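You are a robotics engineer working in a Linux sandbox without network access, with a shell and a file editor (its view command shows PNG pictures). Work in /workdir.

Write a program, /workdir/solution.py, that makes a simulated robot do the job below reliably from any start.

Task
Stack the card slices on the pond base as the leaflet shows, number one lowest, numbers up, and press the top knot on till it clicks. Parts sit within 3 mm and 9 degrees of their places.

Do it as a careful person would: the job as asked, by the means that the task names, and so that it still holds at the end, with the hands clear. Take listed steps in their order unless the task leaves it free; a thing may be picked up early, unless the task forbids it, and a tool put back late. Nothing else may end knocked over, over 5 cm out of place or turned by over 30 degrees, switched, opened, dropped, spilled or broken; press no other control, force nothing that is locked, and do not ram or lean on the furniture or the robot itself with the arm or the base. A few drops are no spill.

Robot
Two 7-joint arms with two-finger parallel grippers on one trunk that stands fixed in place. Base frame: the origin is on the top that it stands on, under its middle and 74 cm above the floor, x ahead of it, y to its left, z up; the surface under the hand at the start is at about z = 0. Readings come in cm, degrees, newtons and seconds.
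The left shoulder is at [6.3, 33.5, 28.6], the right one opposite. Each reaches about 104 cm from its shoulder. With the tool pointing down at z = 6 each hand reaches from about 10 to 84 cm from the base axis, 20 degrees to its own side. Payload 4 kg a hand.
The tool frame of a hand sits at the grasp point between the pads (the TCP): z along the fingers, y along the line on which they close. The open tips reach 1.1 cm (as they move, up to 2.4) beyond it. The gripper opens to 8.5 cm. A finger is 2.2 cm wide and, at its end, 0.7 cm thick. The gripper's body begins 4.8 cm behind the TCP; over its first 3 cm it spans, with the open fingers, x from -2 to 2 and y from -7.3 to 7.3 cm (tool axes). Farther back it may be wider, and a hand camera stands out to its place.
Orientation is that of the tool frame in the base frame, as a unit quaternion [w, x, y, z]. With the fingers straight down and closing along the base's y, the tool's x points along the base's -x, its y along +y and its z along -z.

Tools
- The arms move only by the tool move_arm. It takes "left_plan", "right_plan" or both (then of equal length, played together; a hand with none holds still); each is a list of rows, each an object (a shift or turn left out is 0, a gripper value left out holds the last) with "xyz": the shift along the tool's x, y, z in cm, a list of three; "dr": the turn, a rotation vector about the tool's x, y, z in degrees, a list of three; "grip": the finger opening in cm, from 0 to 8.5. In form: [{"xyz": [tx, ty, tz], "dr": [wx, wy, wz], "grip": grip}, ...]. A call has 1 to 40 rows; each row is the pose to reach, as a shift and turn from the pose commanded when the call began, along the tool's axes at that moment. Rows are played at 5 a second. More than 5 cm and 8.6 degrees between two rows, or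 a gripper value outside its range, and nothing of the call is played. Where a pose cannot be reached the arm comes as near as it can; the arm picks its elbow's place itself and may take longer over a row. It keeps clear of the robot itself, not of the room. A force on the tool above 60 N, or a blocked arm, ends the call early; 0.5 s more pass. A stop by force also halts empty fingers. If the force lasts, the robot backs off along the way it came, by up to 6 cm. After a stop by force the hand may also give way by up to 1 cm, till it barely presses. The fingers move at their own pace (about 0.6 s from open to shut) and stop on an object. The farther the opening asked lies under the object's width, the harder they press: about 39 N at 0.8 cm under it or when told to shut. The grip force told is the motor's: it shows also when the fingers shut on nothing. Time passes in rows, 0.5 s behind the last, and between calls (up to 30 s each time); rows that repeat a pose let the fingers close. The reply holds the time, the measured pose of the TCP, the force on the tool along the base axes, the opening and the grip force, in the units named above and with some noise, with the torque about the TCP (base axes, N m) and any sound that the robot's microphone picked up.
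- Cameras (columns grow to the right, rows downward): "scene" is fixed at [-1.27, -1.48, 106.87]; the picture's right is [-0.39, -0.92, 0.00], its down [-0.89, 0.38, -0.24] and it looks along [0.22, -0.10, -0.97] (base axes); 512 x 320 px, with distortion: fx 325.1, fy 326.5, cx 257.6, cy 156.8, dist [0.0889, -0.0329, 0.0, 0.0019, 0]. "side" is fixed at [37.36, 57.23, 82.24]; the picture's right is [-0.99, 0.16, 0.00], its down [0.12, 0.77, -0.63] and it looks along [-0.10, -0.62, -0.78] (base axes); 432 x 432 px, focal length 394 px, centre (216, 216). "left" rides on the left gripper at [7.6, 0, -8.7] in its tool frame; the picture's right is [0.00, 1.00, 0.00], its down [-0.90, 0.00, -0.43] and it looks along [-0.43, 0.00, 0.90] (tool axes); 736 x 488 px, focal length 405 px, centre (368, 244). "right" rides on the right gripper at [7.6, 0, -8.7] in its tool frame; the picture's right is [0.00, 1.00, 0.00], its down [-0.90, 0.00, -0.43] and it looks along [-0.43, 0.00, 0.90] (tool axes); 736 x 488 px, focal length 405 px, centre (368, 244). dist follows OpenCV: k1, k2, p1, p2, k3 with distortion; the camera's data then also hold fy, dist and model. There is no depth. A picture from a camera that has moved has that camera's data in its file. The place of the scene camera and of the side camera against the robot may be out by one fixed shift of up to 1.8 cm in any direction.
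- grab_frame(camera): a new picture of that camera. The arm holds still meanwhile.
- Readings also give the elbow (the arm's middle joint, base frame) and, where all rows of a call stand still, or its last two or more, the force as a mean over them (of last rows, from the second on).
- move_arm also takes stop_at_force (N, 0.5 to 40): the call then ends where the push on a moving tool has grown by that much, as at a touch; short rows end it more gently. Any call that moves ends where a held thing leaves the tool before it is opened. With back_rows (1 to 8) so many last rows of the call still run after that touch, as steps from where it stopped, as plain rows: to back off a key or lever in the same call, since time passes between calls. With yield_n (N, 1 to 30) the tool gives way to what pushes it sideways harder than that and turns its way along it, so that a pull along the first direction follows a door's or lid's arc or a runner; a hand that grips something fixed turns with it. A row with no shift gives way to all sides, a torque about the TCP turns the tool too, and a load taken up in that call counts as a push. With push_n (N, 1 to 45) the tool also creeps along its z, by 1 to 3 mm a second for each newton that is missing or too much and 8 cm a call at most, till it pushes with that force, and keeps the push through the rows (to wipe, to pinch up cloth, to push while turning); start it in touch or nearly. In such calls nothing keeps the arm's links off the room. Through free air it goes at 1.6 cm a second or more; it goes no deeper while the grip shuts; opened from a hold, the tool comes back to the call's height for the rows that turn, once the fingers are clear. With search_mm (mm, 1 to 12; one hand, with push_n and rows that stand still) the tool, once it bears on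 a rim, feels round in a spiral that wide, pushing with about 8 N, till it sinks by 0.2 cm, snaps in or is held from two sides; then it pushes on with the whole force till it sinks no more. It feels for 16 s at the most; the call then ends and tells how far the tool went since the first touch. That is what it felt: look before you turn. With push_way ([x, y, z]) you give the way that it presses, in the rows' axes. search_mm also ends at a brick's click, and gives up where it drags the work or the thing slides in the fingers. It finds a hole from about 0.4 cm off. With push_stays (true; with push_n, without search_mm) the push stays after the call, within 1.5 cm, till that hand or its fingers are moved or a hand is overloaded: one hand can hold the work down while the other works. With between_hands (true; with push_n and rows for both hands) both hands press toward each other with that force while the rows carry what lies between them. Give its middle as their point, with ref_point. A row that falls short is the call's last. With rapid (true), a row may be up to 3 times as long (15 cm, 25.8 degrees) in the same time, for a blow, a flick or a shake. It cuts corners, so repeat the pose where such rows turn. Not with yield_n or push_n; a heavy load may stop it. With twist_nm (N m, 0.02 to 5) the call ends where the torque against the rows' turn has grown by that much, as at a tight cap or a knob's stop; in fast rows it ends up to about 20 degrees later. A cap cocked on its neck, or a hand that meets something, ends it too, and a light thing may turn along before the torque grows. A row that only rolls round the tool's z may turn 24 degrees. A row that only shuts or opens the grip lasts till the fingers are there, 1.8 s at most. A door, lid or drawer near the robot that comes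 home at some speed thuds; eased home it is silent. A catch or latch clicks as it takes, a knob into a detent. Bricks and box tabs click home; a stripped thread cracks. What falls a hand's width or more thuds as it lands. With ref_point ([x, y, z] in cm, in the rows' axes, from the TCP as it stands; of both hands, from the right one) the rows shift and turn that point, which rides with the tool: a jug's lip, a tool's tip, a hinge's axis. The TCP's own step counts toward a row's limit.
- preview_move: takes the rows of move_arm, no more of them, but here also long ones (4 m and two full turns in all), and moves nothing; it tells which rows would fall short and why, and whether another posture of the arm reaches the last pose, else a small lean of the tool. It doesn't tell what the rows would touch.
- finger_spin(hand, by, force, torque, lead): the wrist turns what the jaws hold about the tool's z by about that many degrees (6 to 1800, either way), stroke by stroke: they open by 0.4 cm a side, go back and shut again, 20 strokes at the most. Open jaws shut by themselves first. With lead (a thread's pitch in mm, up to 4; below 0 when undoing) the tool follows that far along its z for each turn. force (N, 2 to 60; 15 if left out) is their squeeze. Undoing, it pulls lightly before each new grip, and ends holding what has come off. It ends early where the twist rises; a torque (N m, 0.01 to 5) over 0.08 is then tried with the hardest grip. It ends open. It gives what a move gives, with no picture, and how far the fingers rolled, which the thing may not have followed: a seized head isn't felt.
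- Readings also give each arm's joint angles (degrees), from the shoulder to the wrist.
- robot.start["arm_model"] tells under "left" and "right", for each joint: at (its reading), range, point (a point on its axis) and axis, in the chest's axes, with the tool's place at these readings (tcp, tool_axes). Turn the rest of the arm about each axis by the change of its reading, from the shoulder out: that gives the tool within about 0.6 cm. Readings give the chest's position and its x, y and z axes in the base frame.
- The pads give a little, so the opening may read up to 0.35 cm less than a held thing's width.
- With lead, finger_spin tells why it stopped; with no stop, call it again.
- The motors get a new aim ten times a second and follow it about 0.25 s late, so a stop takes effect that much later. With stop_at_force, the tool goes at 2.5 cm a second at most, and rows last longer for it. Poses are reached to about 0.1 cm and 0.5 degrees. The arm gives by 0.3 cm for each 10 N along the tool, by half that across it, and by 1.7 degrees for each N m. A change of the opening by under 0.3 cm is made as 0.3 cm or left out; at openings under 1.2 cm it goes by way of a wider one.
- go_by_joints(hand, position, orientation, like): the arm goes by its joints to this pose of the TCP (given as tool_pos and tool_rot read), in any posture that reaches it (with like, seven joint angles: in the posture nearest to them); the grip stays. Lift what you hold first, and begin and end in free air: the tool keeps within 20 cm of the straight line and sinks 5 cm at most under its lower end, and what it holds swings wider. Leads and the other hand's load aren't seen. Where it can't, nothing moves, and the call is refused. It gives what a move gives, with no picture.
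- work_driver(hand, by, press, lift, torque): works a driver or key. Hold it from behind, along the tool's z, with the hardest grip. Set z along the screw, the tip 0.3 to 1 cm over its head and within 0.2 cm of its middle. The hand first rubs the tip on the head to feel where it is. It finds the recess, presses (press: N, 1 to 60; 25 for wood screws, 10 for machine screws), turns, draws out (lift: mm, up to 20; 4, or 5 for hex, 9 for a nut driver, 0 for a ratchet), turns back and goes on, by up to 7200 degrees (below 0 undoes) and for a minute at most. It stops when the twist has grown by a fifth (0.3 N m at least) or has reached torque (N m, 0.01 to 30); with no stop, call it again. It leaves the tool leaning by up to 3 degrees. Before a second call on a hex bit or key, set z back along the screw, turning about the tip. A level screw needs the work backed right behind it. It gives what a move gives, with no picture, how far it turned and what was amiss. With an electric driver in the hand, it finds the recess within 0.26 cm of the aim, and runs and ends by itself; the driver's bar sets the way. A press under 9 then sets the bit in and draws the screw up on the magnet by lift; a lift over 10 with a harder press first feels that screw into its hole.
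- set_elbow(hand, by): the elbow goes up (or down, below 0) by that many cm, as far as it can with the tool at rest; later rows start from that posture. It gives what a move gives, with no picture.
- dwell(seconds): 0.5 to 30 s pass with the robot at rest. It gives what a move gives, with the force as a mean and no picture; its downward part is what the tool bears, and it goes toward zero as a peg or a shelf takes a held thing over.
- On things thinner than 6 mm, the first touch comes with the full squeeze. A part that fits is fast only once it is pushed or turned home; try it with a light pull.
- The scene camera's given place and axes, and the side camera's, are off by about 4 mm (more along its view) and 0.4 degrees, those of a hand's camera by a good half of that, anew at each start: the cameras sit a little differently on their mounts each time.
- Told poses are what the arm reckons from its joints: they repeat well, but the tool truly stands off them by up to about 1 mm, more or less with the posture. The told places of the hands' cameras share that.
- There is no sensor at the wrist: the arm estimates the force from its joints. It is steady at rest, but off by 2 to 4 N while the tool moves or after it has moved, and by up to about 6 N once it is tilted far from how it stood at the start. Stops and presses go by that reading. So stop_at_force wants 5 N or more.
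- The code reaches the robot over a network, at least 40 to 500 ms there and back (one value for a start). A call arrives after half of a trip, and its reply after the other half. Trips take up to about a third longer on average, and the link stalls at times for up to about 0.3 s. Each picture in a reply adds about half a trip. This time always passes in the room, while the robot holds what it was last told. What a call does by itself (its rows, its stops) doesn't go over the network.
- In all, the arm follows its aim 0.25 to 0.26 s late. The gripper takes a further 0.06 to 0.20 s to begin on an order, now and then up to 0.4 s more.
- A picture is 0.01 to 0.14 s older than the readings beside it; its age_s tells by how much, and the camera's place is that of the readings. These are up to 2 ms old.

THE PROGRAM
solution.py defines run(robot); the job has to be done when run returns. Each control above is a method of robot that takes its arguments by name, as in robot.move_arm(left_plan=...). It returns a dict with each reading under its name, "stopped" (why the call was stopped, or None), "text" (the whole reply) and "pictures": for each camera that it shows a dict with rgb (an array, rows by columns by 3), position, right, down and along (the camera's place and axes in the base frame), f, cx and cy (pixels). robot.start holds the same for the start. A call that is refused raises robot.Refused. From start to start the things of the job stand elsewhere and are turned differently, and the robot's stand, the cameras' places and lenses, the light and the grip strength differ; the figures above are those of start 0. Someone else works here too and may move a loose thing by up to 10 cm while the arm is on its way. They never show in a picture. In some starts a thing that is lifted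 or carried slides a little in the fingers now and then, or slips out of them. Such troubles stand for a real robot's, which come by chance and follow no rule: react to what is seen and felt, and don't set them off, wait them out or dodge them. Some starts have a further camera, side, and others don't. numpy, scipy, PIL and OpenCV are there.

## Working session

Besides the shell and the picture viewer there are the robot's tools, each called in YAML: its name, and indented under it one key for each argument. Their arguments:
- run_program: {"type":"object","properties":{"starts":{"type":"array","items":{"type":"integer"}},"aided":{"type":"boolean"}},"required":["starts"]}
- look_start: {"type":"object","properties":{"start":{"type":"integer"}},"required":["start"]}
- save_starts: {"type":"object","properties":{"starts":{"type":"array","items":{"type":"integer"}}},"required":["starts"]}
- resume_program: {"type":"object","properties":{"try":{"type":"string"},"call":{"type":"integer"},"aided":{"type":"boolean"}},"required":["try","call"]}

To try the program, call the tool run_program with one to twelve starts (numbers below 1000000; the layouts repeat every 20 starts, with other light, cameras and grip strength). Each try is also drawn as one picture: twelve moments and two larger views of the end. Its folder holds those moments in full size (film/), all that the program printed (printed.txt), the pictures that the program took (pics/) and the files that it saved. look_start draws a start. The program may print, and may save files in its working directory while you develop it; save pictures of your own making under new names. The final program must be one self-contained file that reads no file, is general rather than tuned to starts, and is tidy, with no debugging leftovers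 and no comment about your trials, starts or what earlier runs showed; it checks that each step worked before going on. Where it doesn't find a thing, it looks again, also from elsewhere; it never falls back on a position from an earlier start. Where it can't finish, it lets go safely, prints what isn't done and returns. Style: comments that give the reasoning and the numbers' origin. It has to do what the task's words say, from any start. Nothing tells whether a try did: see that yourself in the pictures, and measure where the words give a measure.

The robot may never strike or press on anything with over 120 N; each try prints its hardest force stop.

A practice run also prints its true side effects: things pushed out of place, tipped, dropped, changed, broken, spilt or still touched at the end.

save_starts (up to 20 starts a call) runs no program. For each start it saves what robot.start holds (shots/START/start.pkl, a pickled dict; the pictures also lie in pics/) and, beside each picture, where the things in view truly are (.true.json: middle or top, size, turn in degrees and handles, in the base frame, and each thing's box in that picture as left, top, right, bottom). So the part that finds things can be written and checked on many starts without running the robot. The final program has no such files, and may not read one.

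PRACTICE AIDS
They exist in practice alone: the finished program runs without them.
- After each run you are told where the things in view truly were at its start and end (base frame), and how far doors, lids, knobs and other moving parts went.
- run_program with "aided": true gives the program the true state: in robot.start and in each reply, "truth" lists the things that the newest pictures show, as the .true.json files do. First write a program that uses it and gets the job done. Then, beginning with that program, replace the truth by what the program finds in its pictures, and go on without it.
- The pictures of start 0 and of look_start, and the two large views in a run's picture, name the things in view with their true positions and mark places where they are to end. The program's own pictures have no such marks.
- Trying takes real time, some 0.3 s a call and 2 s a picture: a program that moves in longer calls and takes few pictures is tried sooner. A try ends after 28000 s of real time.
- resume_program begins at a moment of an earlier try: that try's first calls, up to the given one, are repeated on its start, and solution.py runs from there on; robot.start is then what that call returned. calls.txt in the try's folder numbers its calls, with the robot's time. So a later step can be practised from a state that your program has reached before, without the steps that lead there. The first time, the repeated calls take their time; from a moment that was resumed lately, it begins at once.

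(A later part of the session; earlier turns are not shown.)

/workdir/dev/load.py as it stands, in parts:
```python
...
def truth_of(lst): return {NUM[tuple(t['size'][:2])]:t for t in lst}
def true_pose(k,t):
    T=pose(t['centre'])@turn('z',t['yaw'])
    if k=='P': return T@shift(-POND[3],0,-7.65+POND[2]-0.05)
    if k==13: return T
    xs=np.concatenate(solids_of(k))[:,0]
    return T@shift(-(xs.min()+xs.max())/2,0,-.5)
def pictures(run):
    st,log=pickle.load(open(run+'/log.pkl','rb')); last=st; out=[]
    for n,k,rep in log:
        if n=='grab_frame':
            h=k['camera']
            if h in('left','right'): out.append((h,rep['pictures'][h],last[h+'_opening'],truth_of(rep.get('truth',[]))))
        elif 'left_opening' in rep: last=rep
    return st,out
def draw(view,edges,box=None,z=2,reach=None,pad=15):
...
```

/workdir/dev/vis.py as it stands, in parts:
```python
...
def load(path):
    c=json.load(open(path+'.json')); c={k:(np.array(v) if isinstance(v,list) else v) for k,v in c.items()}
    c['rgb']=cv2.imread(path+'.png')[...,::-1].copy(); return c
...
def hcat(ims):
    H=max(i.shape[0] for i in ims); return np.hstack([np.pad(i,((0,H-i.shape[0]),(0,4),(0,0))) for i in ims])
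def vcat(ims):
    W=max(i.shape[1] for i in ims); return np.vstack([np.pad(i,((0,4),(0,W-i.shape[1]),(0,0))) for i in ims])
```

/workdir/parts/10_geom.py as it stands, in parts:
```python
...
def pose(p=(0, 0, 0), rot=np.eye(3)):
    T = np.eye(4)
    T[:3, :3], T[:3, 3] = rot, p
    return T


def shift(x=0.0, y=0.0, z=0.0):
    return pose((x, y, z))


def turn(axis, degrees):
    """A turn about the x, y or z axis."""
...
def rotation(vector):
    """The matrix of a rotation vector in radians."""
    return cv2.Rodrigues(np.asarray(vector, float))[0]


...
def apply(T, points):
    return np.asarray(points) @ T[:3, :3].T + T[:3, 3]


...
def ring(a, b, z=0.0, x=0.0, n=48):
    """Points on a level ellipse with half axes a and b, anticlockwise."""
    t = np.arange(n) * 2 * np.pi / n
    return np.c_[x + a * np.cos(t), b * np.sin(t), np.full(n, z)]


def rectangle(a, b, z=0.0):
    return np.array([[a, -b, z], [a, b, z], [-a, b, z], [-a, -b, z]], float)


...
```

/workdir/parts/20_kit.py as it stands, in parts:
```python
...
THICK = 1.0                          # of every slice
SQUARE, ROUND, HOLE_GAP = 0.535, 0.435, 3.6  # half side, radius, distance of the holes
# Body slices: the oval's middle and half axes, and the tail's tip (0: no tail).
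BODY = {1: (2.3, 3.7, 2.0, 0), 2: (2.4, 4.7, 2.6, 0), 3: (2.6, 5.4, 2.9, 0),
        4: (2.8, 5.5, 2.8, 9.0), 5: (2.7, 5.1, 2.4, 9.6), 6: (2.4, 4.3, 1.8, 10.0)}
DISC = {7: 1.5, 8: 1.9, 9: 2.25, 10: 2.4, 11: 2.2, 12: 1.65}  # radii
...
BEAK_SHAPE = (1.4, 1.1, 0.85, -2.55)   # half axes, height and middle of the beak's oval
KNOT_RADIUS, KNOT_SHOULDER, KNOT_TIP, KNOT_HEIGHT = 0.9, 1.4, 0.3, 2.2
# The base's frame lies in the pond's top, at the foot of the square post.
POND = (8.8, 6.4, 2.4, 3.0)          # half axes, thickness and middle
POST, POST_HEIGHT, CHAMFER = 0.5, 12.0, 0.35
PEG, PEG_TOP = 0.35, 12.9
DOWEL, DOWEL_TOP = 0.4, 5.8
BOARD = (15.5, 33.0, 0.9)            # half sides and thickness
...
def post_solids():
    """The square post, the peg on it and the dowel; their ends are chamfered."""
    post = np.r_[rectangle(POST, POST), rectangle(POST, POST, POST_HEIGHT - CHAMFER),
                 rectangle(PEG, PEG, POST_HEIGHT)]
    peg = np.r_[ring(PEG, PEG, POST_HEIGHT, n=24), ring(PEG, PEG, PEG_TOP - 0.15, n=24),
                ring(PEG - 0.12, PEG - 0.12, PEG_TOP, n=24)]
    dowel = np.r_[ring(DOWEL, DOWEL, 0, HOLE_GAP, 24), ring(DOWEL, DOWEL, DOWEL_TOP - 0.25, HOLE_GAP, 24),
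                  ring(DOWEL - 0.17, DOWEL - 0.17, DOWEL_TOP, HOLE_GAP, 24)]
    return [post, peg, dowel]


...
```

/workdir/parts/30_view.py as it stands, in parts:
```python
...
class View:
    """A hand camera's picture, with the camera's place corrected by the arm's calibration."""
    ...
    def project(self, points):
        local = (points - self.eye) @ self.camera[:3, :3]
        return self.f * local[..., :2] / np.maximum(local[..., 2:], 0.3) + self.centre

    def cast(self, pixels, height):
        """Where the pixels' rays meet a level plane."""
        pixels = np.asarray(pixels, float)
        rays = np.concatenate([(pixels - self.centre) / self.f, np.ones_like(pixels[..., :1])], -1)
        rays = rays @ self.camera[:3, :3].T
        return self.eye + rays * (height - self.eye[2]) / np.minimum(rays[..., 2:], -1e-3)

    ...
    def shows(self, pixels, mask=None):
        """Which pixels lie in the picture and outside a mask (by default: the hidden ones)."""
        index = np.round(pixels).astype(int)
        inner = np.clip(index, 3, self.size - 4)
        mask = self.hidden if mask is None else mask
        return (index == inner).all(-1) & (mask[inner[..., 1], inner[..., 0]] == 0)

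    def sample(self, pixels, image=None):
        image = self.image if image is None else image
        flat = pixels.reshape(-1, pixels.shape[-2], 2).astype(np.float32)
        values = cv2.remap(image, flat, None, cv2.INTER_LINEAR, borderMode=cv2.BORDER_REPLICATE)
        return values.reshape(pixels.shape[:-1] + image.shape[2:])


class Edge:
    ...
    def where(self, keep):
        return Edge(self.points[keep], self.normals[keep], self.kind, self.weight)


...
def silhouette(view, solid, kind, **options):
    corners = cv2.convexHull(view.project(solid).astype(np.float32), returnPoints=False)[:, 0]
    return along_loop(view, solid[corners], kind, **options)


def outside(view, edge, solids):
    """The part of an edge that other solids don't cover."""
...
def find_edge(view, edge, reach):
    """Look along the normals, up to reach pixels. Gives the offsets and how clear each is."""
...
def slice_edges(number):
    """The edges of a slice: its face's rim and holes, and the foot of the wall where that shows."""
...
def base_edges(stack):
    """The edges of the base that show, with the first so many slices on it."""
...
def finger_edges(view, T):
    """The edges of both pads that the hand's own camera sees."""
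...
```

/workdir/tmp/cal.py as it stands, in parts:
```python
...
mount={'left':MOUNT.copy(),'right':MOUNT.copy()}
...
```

View /workdir/tmp/m.png

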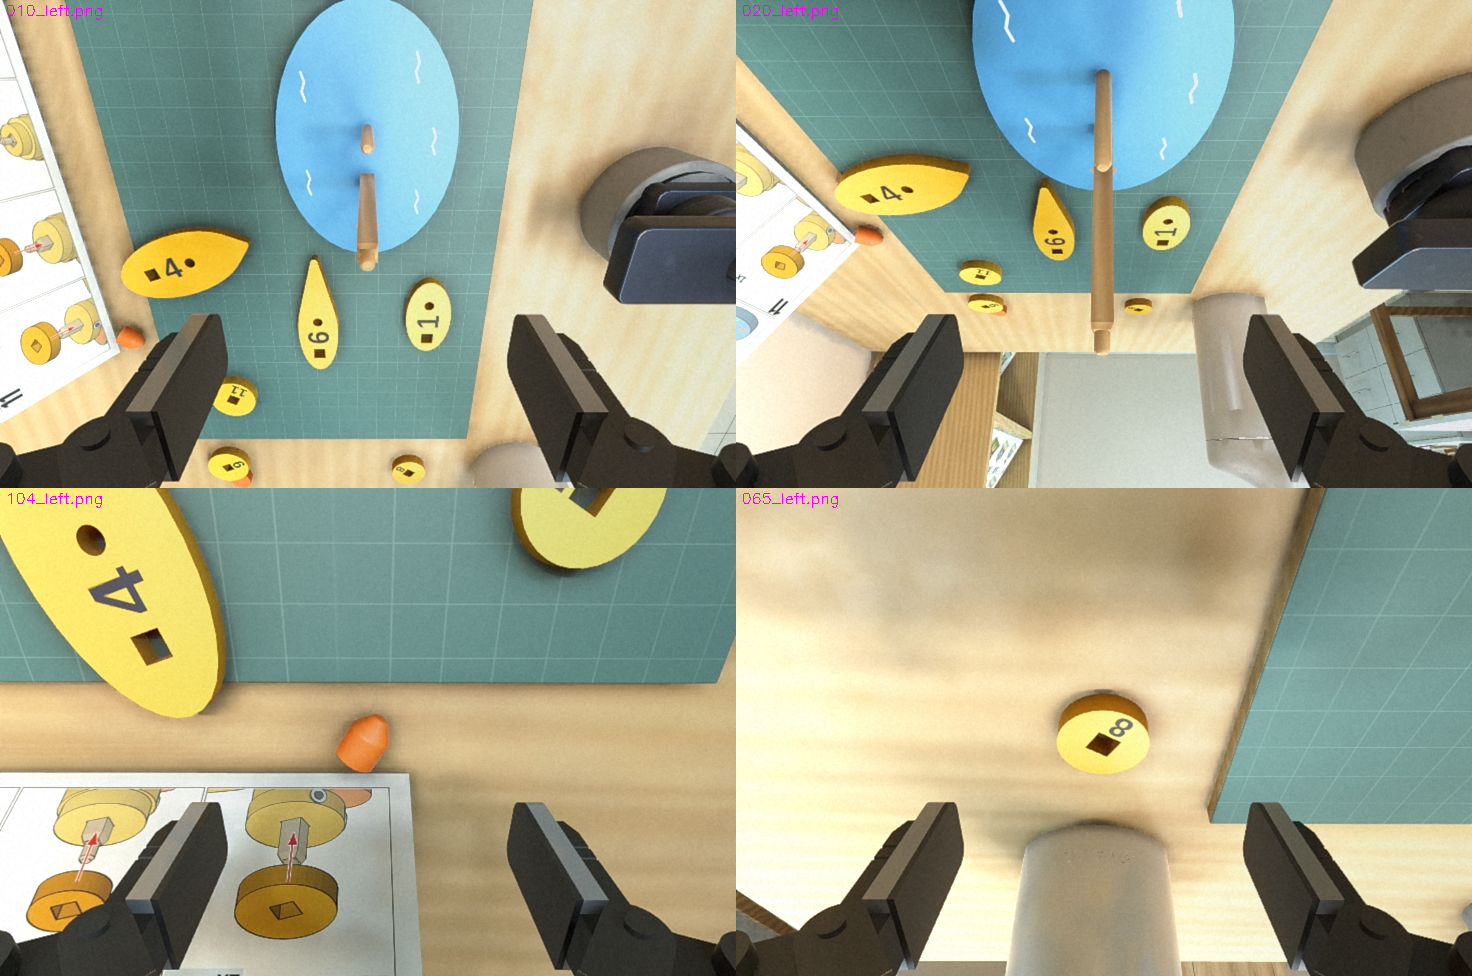

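```bash
cd /workdir; cat > tmp/shape.py <<'EOF'
exec(open('/workdir/dev/load.py').read())
st,pics=pictures('runs/003_start0'); mount,poses=pickle.load(open('tmp/cal0.pkl','rb'))
pics=pics[2:-18]
ims=[]
for k in range(1,13):
    T=poses[k]; acc=0;W=0
    xs=np.arange(-4.5,11 if k<7 else 3,1/40); ys=np.arange(3.2,-3.2,-1/40)
    X=apply(T,np.stack(np.broadcast_arrays(xs[None],ys[:,None],1.0),-1))
    for h,p,op,_ in pics:
        v=View(p,mount[h],op); d=np.linalg.norm(T[:3,3]-v.eye)
        if d>24: continue
        uv=v.project(X); m=v.shows(uv)[...,None]*(v.eye[2]/d/d)**4
        acc=acc+m*v.sample(uv); W=W+m
    im=(acc/(W+1e-20))[...,::-1].astype(np.uint8).copy()
    f=lambda P:np.c_[(P[:,0]+4.5)*40,(3.2-P[:,1])*40]
    for P in [RIM[k],rectangle(SQUARE,SQUARE)]+([ring(ROUND,ROUND,0,HOLE_GAP,16)] if k<7 else []):
        for q in f(P): cv2.circle(im,(int(q[0]*16),int(q[1]*16)),16,(255,0,255),-1,cv2.LINE_AA,4)
    ims.append(im)
cv2.imwrite('tmp/m.png',vcat([hcat(ims[0:2]+ims[6:7]),hcat(ims[2:4]+ims[7:8]),hcat(ims[4:6]+ims[8:9]),hcat(ims[9:])]))
EOF
python3 tmp/shape.py
```

```text
(no output)
```

View /workdir/tmp/m.png

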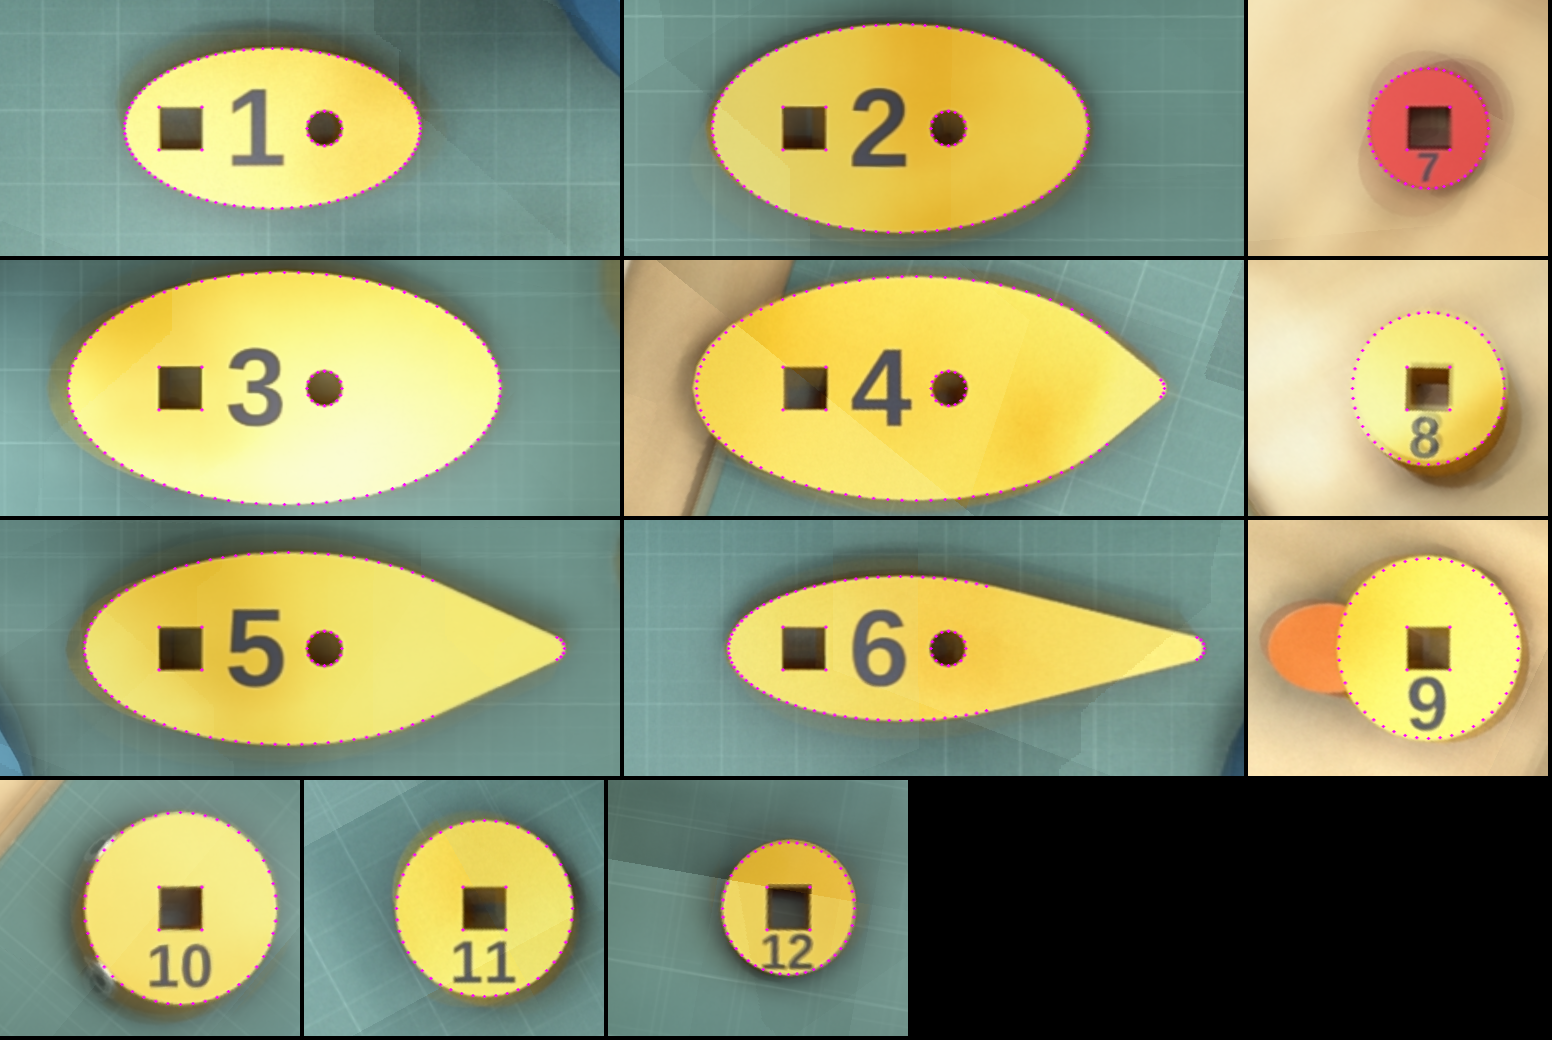

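```bash
cd /workdir; cat > tmp/shape2.py <<'EOF'
exec(open('/workdir/dev/load.py').read())
import scipy.optimize as so
st,pics=pictures('runs/003_start0'); mount,poses=pickle.load(open('tmp/cal0.pkl','rb'))
pics=pics[2:-18]
def d6(v): return pose(v[:3],rotation(np.radians(v[3:])))
def sd(P,loop):
    c=(loop[:,:2]*1000).astype(np.float32)
    return -np.array([cv2.pointPolygonTest(c,(float(x*1000),float(y*1000)),True) for x,y in P[:,:2]])/1000
for k in range(1,13):
    obs=[[],[],[]]
    for h,p,op,_ in pics:
        v=View(p,mount[h],op); T=poses[k]
        if not v.shows(v.project(T[:3,3][None]))[0] or np.linalg.norm(T[:3,3]-v.eye)>26: continue
        f=fit(slice_edges(k),T,[v],(.5,.5,.01,.1,.1,3),reach=.3)
        if f.score[0]<.6 or f.seen[0]<.8: continue
        E=slice_edges(k)(v,f.pose); del E[1]
        for j,e in enumerate(E):
            e=e.where(v.shows(v.project(e.points)))
            if not len(e.points): continue
            o,c=find_edge(v,e,2); g=c>.8
            uv=(v.project(e.points)+o[:,None]*e.normals)[g]
            obs[j].append(apply(inv(f.pose),v.cast(uv,f.pose[2,3]+1)))
    obs=[np.concatenate(o) if o else None for o in obs]
    def rim(x):
        if k>6: return ring(x[0],x[0],x=x[1],n=200)
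        P=ring(x[1],x[2],x=x[0],n=200)
        if k>3: P=np.r_[P,ring(x[4],x[4],x=x[3]-x[4],n=40)]
        return P[cv2.convexHull(P[:,:2].astype(np.float32),returnPoints=False)[:,0]]
    x0=np.array([DISC[k],0.01]) if k>6 else np.array(list(BODY[k][:3])+([BODY[k][3],.3] if k>3 else []))
    s=so.least_squares(lambda x:sd(obs[0],rim(x)),x0,loss='soft_l1',f_scale=.02,diff_step=1e-2)
    q=so.least_squares(lambda x:np.abs(obs[1][:,:2]-x[1:]).max(1)-x[0],[.5,0,0],loss='soft_l1',f_scale=.02).x
    r=so.least_squares(lambda x:np.linalg.norm(obs[2][:,:2]-x[1:],axis=1)-x[0],[.5,3.6,0],loss='soft_l1',f_scale=.02).x if k<7 else ''
    print(k,len(obs[0]),s.x,np.median(np.abs(s.fun)).round(3),q,r)
EOF
python3 tmp/shape2.py
```

```text
1 434 [2.3   3.689 1.999] 0.004 [ 0.537  0.003 -0.001] [0.444 3.598 0.   ]
2 411 [2.399 4.693 2.595] 0.004 [ 0.545 -0.003  0.003] [0.45  3.598 0.001]
3 492 [2.6   5.397 2.905] 0.006 [ 0.541 -0.003  0.002] [0.446 3.6   0.001]
4 220 [2.734 5.482 2.793 9.018 0.329] 0.008 [0.542 0.031 0.001] [0.446 3.624 0.001]
5 501 [2.699 5.093 2.398 9.593 0.314] 0.004 [ 0.545 -0.004  0.002] [0.45  3.596 0.   ]
6 416 [2.491 4.389 1.799 9.976 0.309] 0.003 [ 0.541 -0.011  0.002] [0.448 3.583 0.001]
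7 308 [1.494 0.   ] 0.007 [ 0.546 -0.003  0.003] 
8 166 [1.898 0.003] 0.004 [0.54  0.001 0.001] 
9 180 [2.294 0.006] 0.007 [ 0.538  0.003 -0.002] 
10 483 [ 2.402 -0.001] 0.006 [0.541 0.002 0.002] 
11 284 [2.197 0.001] 0.004 [ 0.541 -0.     0.001] 
12 366 [1.651 0.   ] 0.004 [ 0.54  -0.001  0.002] 
```

```bash
cd /workdir; python3 - <<'EOF'
import re
s=open('parts/20_kit.py').read()
s=s.replace("0.535, 0.435, 3.6","0.54, 0.445, 3.6").replace("4: (2.8, 5.5, 2.8, 9.0)","4: (2.7, 5.5, 2.8, 9.0)").replace("6: (2.4, 4.3, 1.8, 10.0)","6: (2.5, 4.4, 1.8, 10.0)").replace("9: 2.25","9: 2.3")
open('parts/20_kit.py','w').write(s)
EOF
python3 tmp/cal.py; cat > tmp/base1.py <<'EOF'
exec(open('/workdir/dev/load.py').read())
st,pics=pictures('runs/003_start0'); mount,poses=pickle.load(open('tmp/cal0.pkl','rb'))
TT=truth_of(st['truth']); print(TT['P'],TT[13],TT['L'])
T=true_pose('P',TT['P']); print(T)
V=[View(p,mount[h],op) for h,p,op,_ in pics[2:8]]
f=fit(base_edges(0),T,V[:5],(.5,.5,.5,.1,.1,3)); print(f.pose,f.score,f.seen)
ims=[]
for v in V[:5]:
    E=base_edges(0)(v,f.pose); ims.append(draw(v,E[1:],z=4))
cv2.imwrite('tmp/m.png',hcat(ims)); print(hcat(ims).shape)
EOF
python3 tmp/base1.py
```

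```text
123 0.2872911274632509
125 0.29178773524021534
125 0.2939035949909262
left [ 0.138 -0.006  0.099] [-0.028  0.195 -0.191]
right [-0.089  0.009  0.028] [0.061 0.201 0.129]
1 [-0.005  0.062  0.   ] -0.01
2 [ 0.059 -0.07   0.   ] 0.18
3 [ 0.034 -0.125  0.   ] 0.19
4 [-0.012  0.06   0.   ] -0.14
5 [ 0.056 -0.099  0.   ] 0.08
6 [-0.013  0.054  0.   ] 0.04
7 [ 0.036 -0.047  0.   ] -0.08
8 [ 0.019 -0.018  0.   ] 1.49
9 [0.034 0.042 0.   ] 0.18
10 [ 0.069 -0.073  0.   ] -0.11
11 [-0.023  0.07   0.   ] 0.32
12 [ 0.091 -0.048  0.   ] -0.2
{'name': 'pond base', 'centre': [22.9, -6.0, 8.6], 'size': [17.6, 12.8, 15.3], 'yaw': -90.0, 'tilt': 0, 'foot_top_z': [0.9, 16.2]} {'name': 'top knot', 'centre': [45.3, 13.2, 0.9], 'size': [1.8, 1.8, 2.2], 'yaw': 59.0, 'tilt': 88, 'foot_top_z': [-0.4, 2.1]} {'name': 'duck model leaflet', 'centre': [56.9, -6.0, 13.3], 'size': [42.0, 19.3, 26.5], 'yaw': -90.0, 'tilt': 0, 'foot_top_z': [0.0, 26.5]}
[[ 0.   1.   0.  22.9]
 [-1.   0.   0.  -3. ]
 [ 0.   0.   1.   3.3]
 [ 0.   0.   0.   1. ]]
[[-0.002  1.     0.    22.918]
 [-1.    -0.002 -0.006 -3.07 ]
 [-0.006 -0.     1.     3.162]
 [ 0.     0.     0.     1.   ]] [0.632 0.564 0.902 0.656 0.63 ] [0.932 1.    0.785 0.854 0.876]
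(1220, 1812, 3)
```

View /workdir/tmp/m.png

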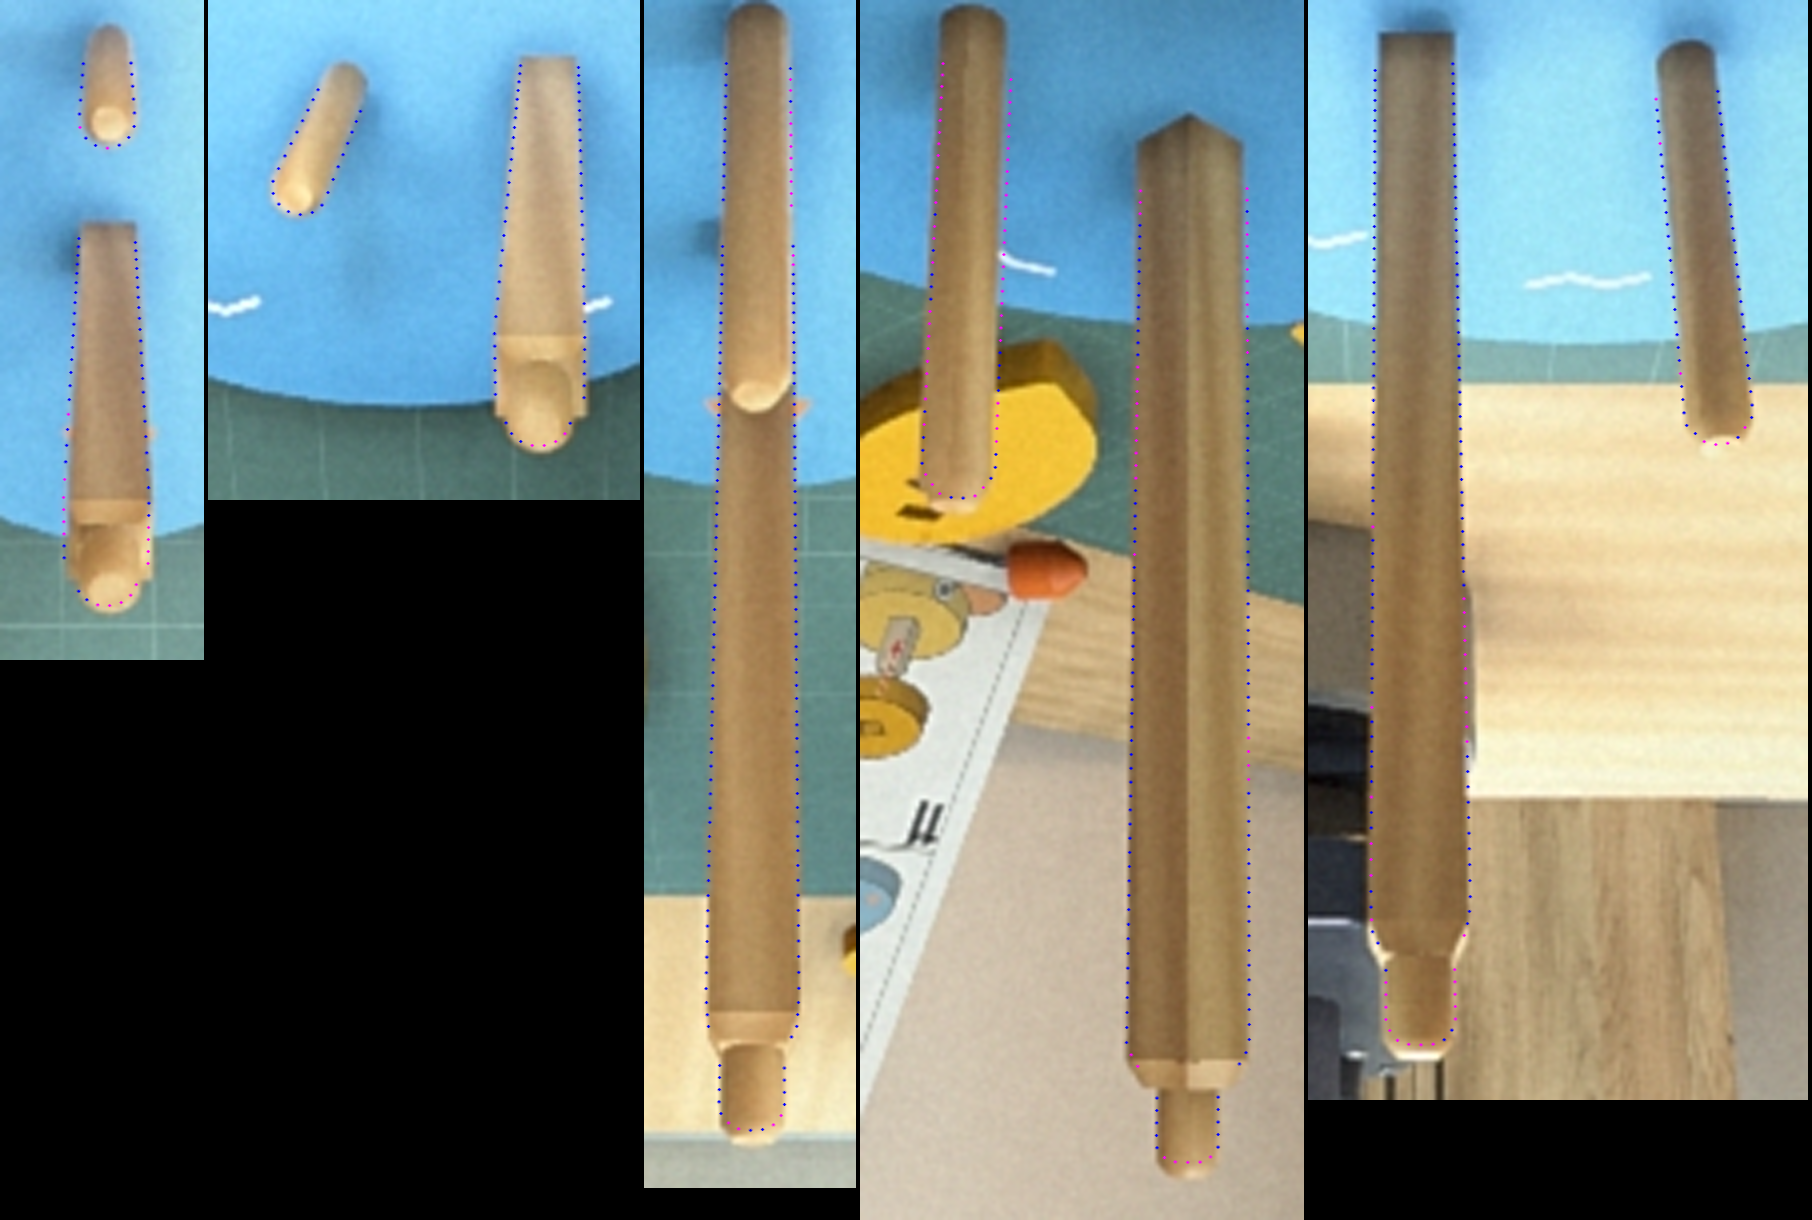

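```bash
cd /workdir; cat > tmp/base2.py <<'EOF'
exec(open('/workdir/dev/load.py').read())
import scipy.optimize as so
st,pics=pictures('runs/003_start0'); mount,poses=pickle.load(open('tmp/cal0.pkl','rb'))
TT=truth_of(st['truth'])
V=[View(p,mount[h],op) for h,p,op,_ in pics[2:7]]
V2=[View(p,mount[h],op) for h,p,op,_ in pics[7:-18] if h=='left']
def sd(P,loop):
    c=(cv2.convexHull((loop*100).astype(np.float32)))
    return -np.array([cv2.pointPolygonTest(c,(float(x*100),float(y*100)),True) for x,y in P[:,:2]])/100
names='x y yaw z a b mid post H ch topw peg pegtop pegch dowel dtop dch dtw'.split()
x=np.array([22.92,-3.05,-90,3.25,8.8,6.4,3,.5,12.1,.35,.38,.36,13.0,.12,.4,5.9,.25,.23])
def model(x):
    X,Y,yaw,z,a,b,mid,post,H,ch,topw,peg,pegtop,pegch,dowel,dtop,dch,dtw=x
    T=shift(X,Y,z)@turn('z',yaw)
    return [apply(T,s) for s in (ring(a,b,0,mid,200),
      np.r_[rectangle(post,post),rectangle(post,post,H-ch),rectangle(topw,topw,H)],
      np.r_[ring(peg,peg,H),ring(peg,peg,pegtop-pegch),ring(peg-pegch,peg-pegch,pegtop)],
      np.r_[ring(dowel,dowel,0,3.6),ring(dowel,dowel,dtop-dch,3.6),ring(dtw,dtw,dtop,3.6)])]
for it in range(4):
    M=model(x); obs=[]
    for v in V+V2:
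        if not v.shows(v.project(M[0])).mean()>.3: continue
        for j,s in enumerate(M):
            e=silhouette(v,s,'pond' if j==0 else 'any',most=300)
            e=outside(v,e,[M[i] for i in (1,2,3) if i!=j]); e=e.where(v.shows(v.project(e.points)))
            if not len(e.points): continue
            o,c=find_edge(v,e,2.5); g=c>.8
            if g.any(): obs.append((v,j,(v.project(e.points)+o[:,None]*e.normals)[g]))
    def res(y):
        M=model(y-1+x); return np.concatenate([sd(uv,v.project(M[j])) for v,j,uv in obs]+[(y-1)*3])
    s=so.least_squares(res,np.ones(len(x)),loss='cauchy',f_scale=.5,diff_step=3e-3); x=s.x-1+x
    print(len(s.fun),np.median(np.abs(s.fun)).round(2),' '.join('%s %.3f'%a for a in zip(names,x)))
M=model(x); ims=[]
for v in V:
    E=[outside(v,silhouette(v,M[j],'any',most=300),[M[i] for i in (1,2,3) if i!=j]) for j in (1,2,3)]
    c=v.project(M[2]).mean(0).astype(int); d=v.project(M[3][-48:]).mean(0).astype(int)
    ims.append(vcat([draw(v,E,box=(*(c-[22,36]),*(c+22)),z=6),draw(v,E,box=(*(d-18),*(d+18)),z=6)]))
cv2.imwrite('tmp/m.png',hcat(ims))
EOF
python3 tmp/base2.py
```

```text
1677 0.28 x 22.917 y -3.118 yaw -90.035 z 3.129 a 8.787 b 6.398 mid 2.799 post 0.502 H 12.119 ch 0.373 topw 0.413 peg 0.338 pegtop 13.105 pegch 0.140 dowel 0.385 dtop 5.988 dch 0.356 dtw 0.256
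1833 0.28 x 22.916 y -3.120 yaw -89.999 z 3.128 a 8.779 b 6.399 mid 2.792 post 0.502 H 12.140 ch 0.385 topw 0.416 peg 0.336 pegtop 13.101 pegch 0.130 dowel 0.386 dtop 5.997 dch 0.378 dtw 0.248
1832 0.28 x 22.916 y -3.120 yaw -89.996 z 3.128 a 8.780 b 6.399 mid 2.792 post 0.502 H 12.140 ch 0.362 topw 0.403 peg 0.336 pegtop 13.102 pegch 0.131 dowel 0.385 dtop 5.993 dch 0.381 dtw 0.255
1830 0.29 x 22.916 y -3.120 yaw -89.993 z 3.128 a 8.780 b 6.400 mid 2.792 post 0.502 H 12.137 ch 0.380 topw 0.426 peg 0.336 pegtop 13.102 pegch 0.131 dowel 0.385 dtop 5.994 dch 0.385 dtw 0.255
```

View /workdir/tmp/m.png

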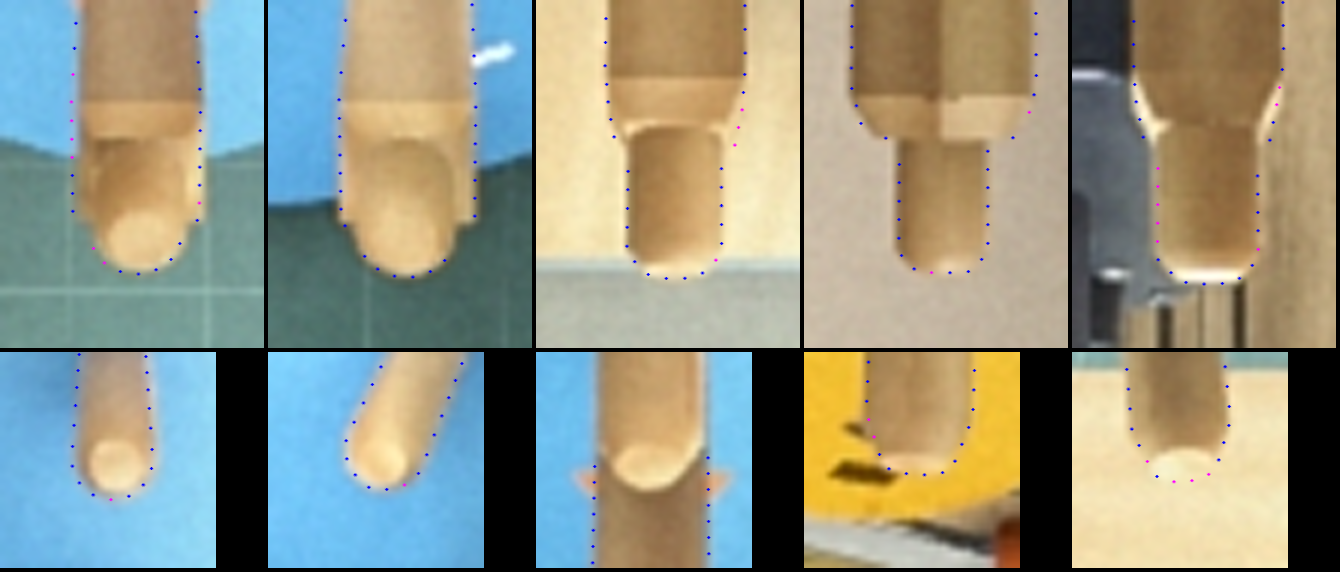

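```bash
cd /workdir; python3 - <<'EOF'
s=open('parts/20_kit.py').read()
s=s.replace("POND = (8.8, 6.4, 2.4, 3.0)","POND = (8.8, 6.4, 2.2, 2.8)").replace("POST, POST_HEIGHT, CHAMFER = 0.5, 12.0, 0.35","POST, POST_HEIGHT, CHAMFER = 0.5, 12.1, 0.38").replace("PEG, PEG_TOP = 0.35, 12.9","PEG, PEG_TOP = 0.34, 13.1").replace("DOWEL, DOWEL_TOP = 0.4, 5.8","DOWEL, DOWEL_TOP = 0.39, 6.0")
s=s.replace("rectangle(PEG, PEG, POST_HEIGHT)]","rectangle(POST - 0.11, POST - 0.11, POST_HEIGHT)]").replace("DOWEL_TOP - 0.25","DOWEL_TOP - CHAMFER").replace("DOWEL - 0.17, DOWEL - 0.17","DOWEL - 0.14, DOWEL - 0.14").replace("PEG_TOP - 0.15","PEG_TOP - 0.13").replace("PEG - 0.12, PEG - 0.12","PEG - 0.13, PEG - 0.13")
open('parts/20_kit.py','w').write(s)
EOF
cat > tmp/knot1.py <<'EOF'
exec(open('/workdir/dev/load.py').read())
import scipy.optimize as so
st,pics=pictures('runs/003_start0'); mount,poses=pickle.load(open('tmp/cal0.pkl','rb'))
TT=truth_of(st['truth']); c=np.array(TT[13]['centre'])
V=[View(p,mount[h],op) for h,p,op,_ in pics[2:-18] if h=='left']
V=[v for v in V if v.shows(v.project(c[None]))[0] and np.linalg.norm(v.eye-c)<34]
print([round(np.linalg.norm(v.eye-c)) for v in V])
best=None
for yaw in range(0,360,30):
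    T=pose(c)@turn('z',yaw)@turn('y',90)@shift(z=-1.1)
    f=fit(knot_edges,T,V,(.5,.5,.3,20,20,40),reach=.5,pivot=(0,0,1.1),rounds=8)
    if best is None or f.score.mean()>best.score.mean(): best=f
print(best.pose,best.score)
T0=best.pose
def sd(P,loop):
    c=(cv2.convexHull((loop*100).astype(np.float32)))
    return -np.array([cv2.pointPolygonTest(c,(float(x*100),float(y*100)),True) for x,y in P[:,:2]])/100
def model(x):
    T=T0@pose(x[:3],rotation([x[3],x[4],0]))
    return apply(T,np.r_[ring(x[5],x[5]),ring(x[6],x[6],x[7]),ring(x[8],x[8],x[9])])
x=np.array([0,0,0,0,0,.9,.9,1.4,.3,2.2])
for it in range(3):
    obs=[]
    for v in V:
        e=silhouette(v,model(x),'orange',most=300); e=e.where(v.shows(v.project(e.points))); o,cc=find_edge(v,e,2.5); g=cc>.8
        if g.any(): obs.append((v,(v.project(e.points)+o[:,None]*e.normals)[g]))
    s=so.least_squares(lambda y:np.concatenate([sd(uv,v.project(model(y-1+x))) for v,uv in obs]),np.ones(len(x)),loss='cauchy',f_scale=.5,diff_step=3e-3); x=s.x-1+x; print(x,np.median(np.abs(s.fun)))
print(T0@pose(x[:3],rotation([x[3],x[4],0])))
ims=[draw(v,[silhouette(v,model(x),'orange')],z=None,pad=8) for v in V]
cv2.imwrite('tmp/m.png',vcat([hcat(ims[i:i+6]) for i in range(0,len(ims),6)]))
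EOF
python3 tmp/knot1.py
```

```text
[24, 17, 18, 17, 17]
[[-0.062 -0.491 -0.869 46.302]
 [ 0.036 -0.871  0.49  12.676]
 [-0.997 -0.001  0.072  0.78 ]
 [ 0.     0.     0.     1.   ]] [0.89  0.898 0.878 0.879 0.925]
[-0.046  0.025 -0.007  0.012  0.021  0.875  0.882  1.422  0.321  2.2  ] 0.20005416079396632
[-0.044  0.024 -0.006  0.011  0.018  0.875  0.882  1.42   0.323  2.197] 0.19080269603364147
[-0.044  0.024 -0.006  0.011  0.018  0.876  0.882  1.421  0.323  2.197] 0.19311717485199514
[[-0.046 -0.501 -0.864 46.298]
 [ 0.027 -0.866  0.5   12.65 ]
 [-0.999 -0.     0.053  0.823]
 [ 0.     0.     0.     1.   ]]
```

View /workdir/tmp/m.png

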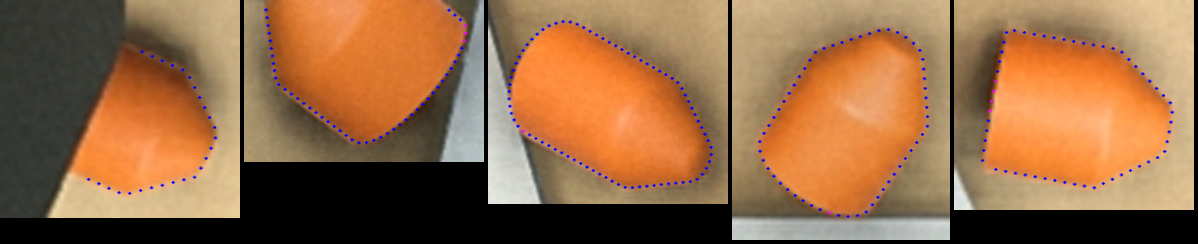

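```bash
cd /workdir; sed -i 's/KNOT_HEIGHT = 0.9, 1.4, 0.3, 2.2/KNOT_HEIGHT = 0.88, 1.42, 0.32, 2.2/' parts/20_kit.py; cat > tmp/fin1.py <<'EOF'
exec(open('/workdir/dev/load.py').read())
st,pics=pictures('runs/003_start0'); mount,poses=pickle.load(open('tmp/cal0.pkl','rb'))
V=[View(p,mount[h],op) for h,p,op,_ in pics[-18:] if h=='right']
ims=[]
for v in V:
    v.hidden[:]=0
    print(v.opening)
    ims.append(draw(v,finger_edges(v,v.tool),z=3,pad=14))
cv2.imwrite('tmp/m.png',vcat([hcat(ims[0:3]),hcat(ims[3:5]),hcat(ims[6:7])]))
EOF
python3 tmp/fin1.py
```

```text
0.0
1.79
3.01
4.48
6.02
7.01
8.48
```

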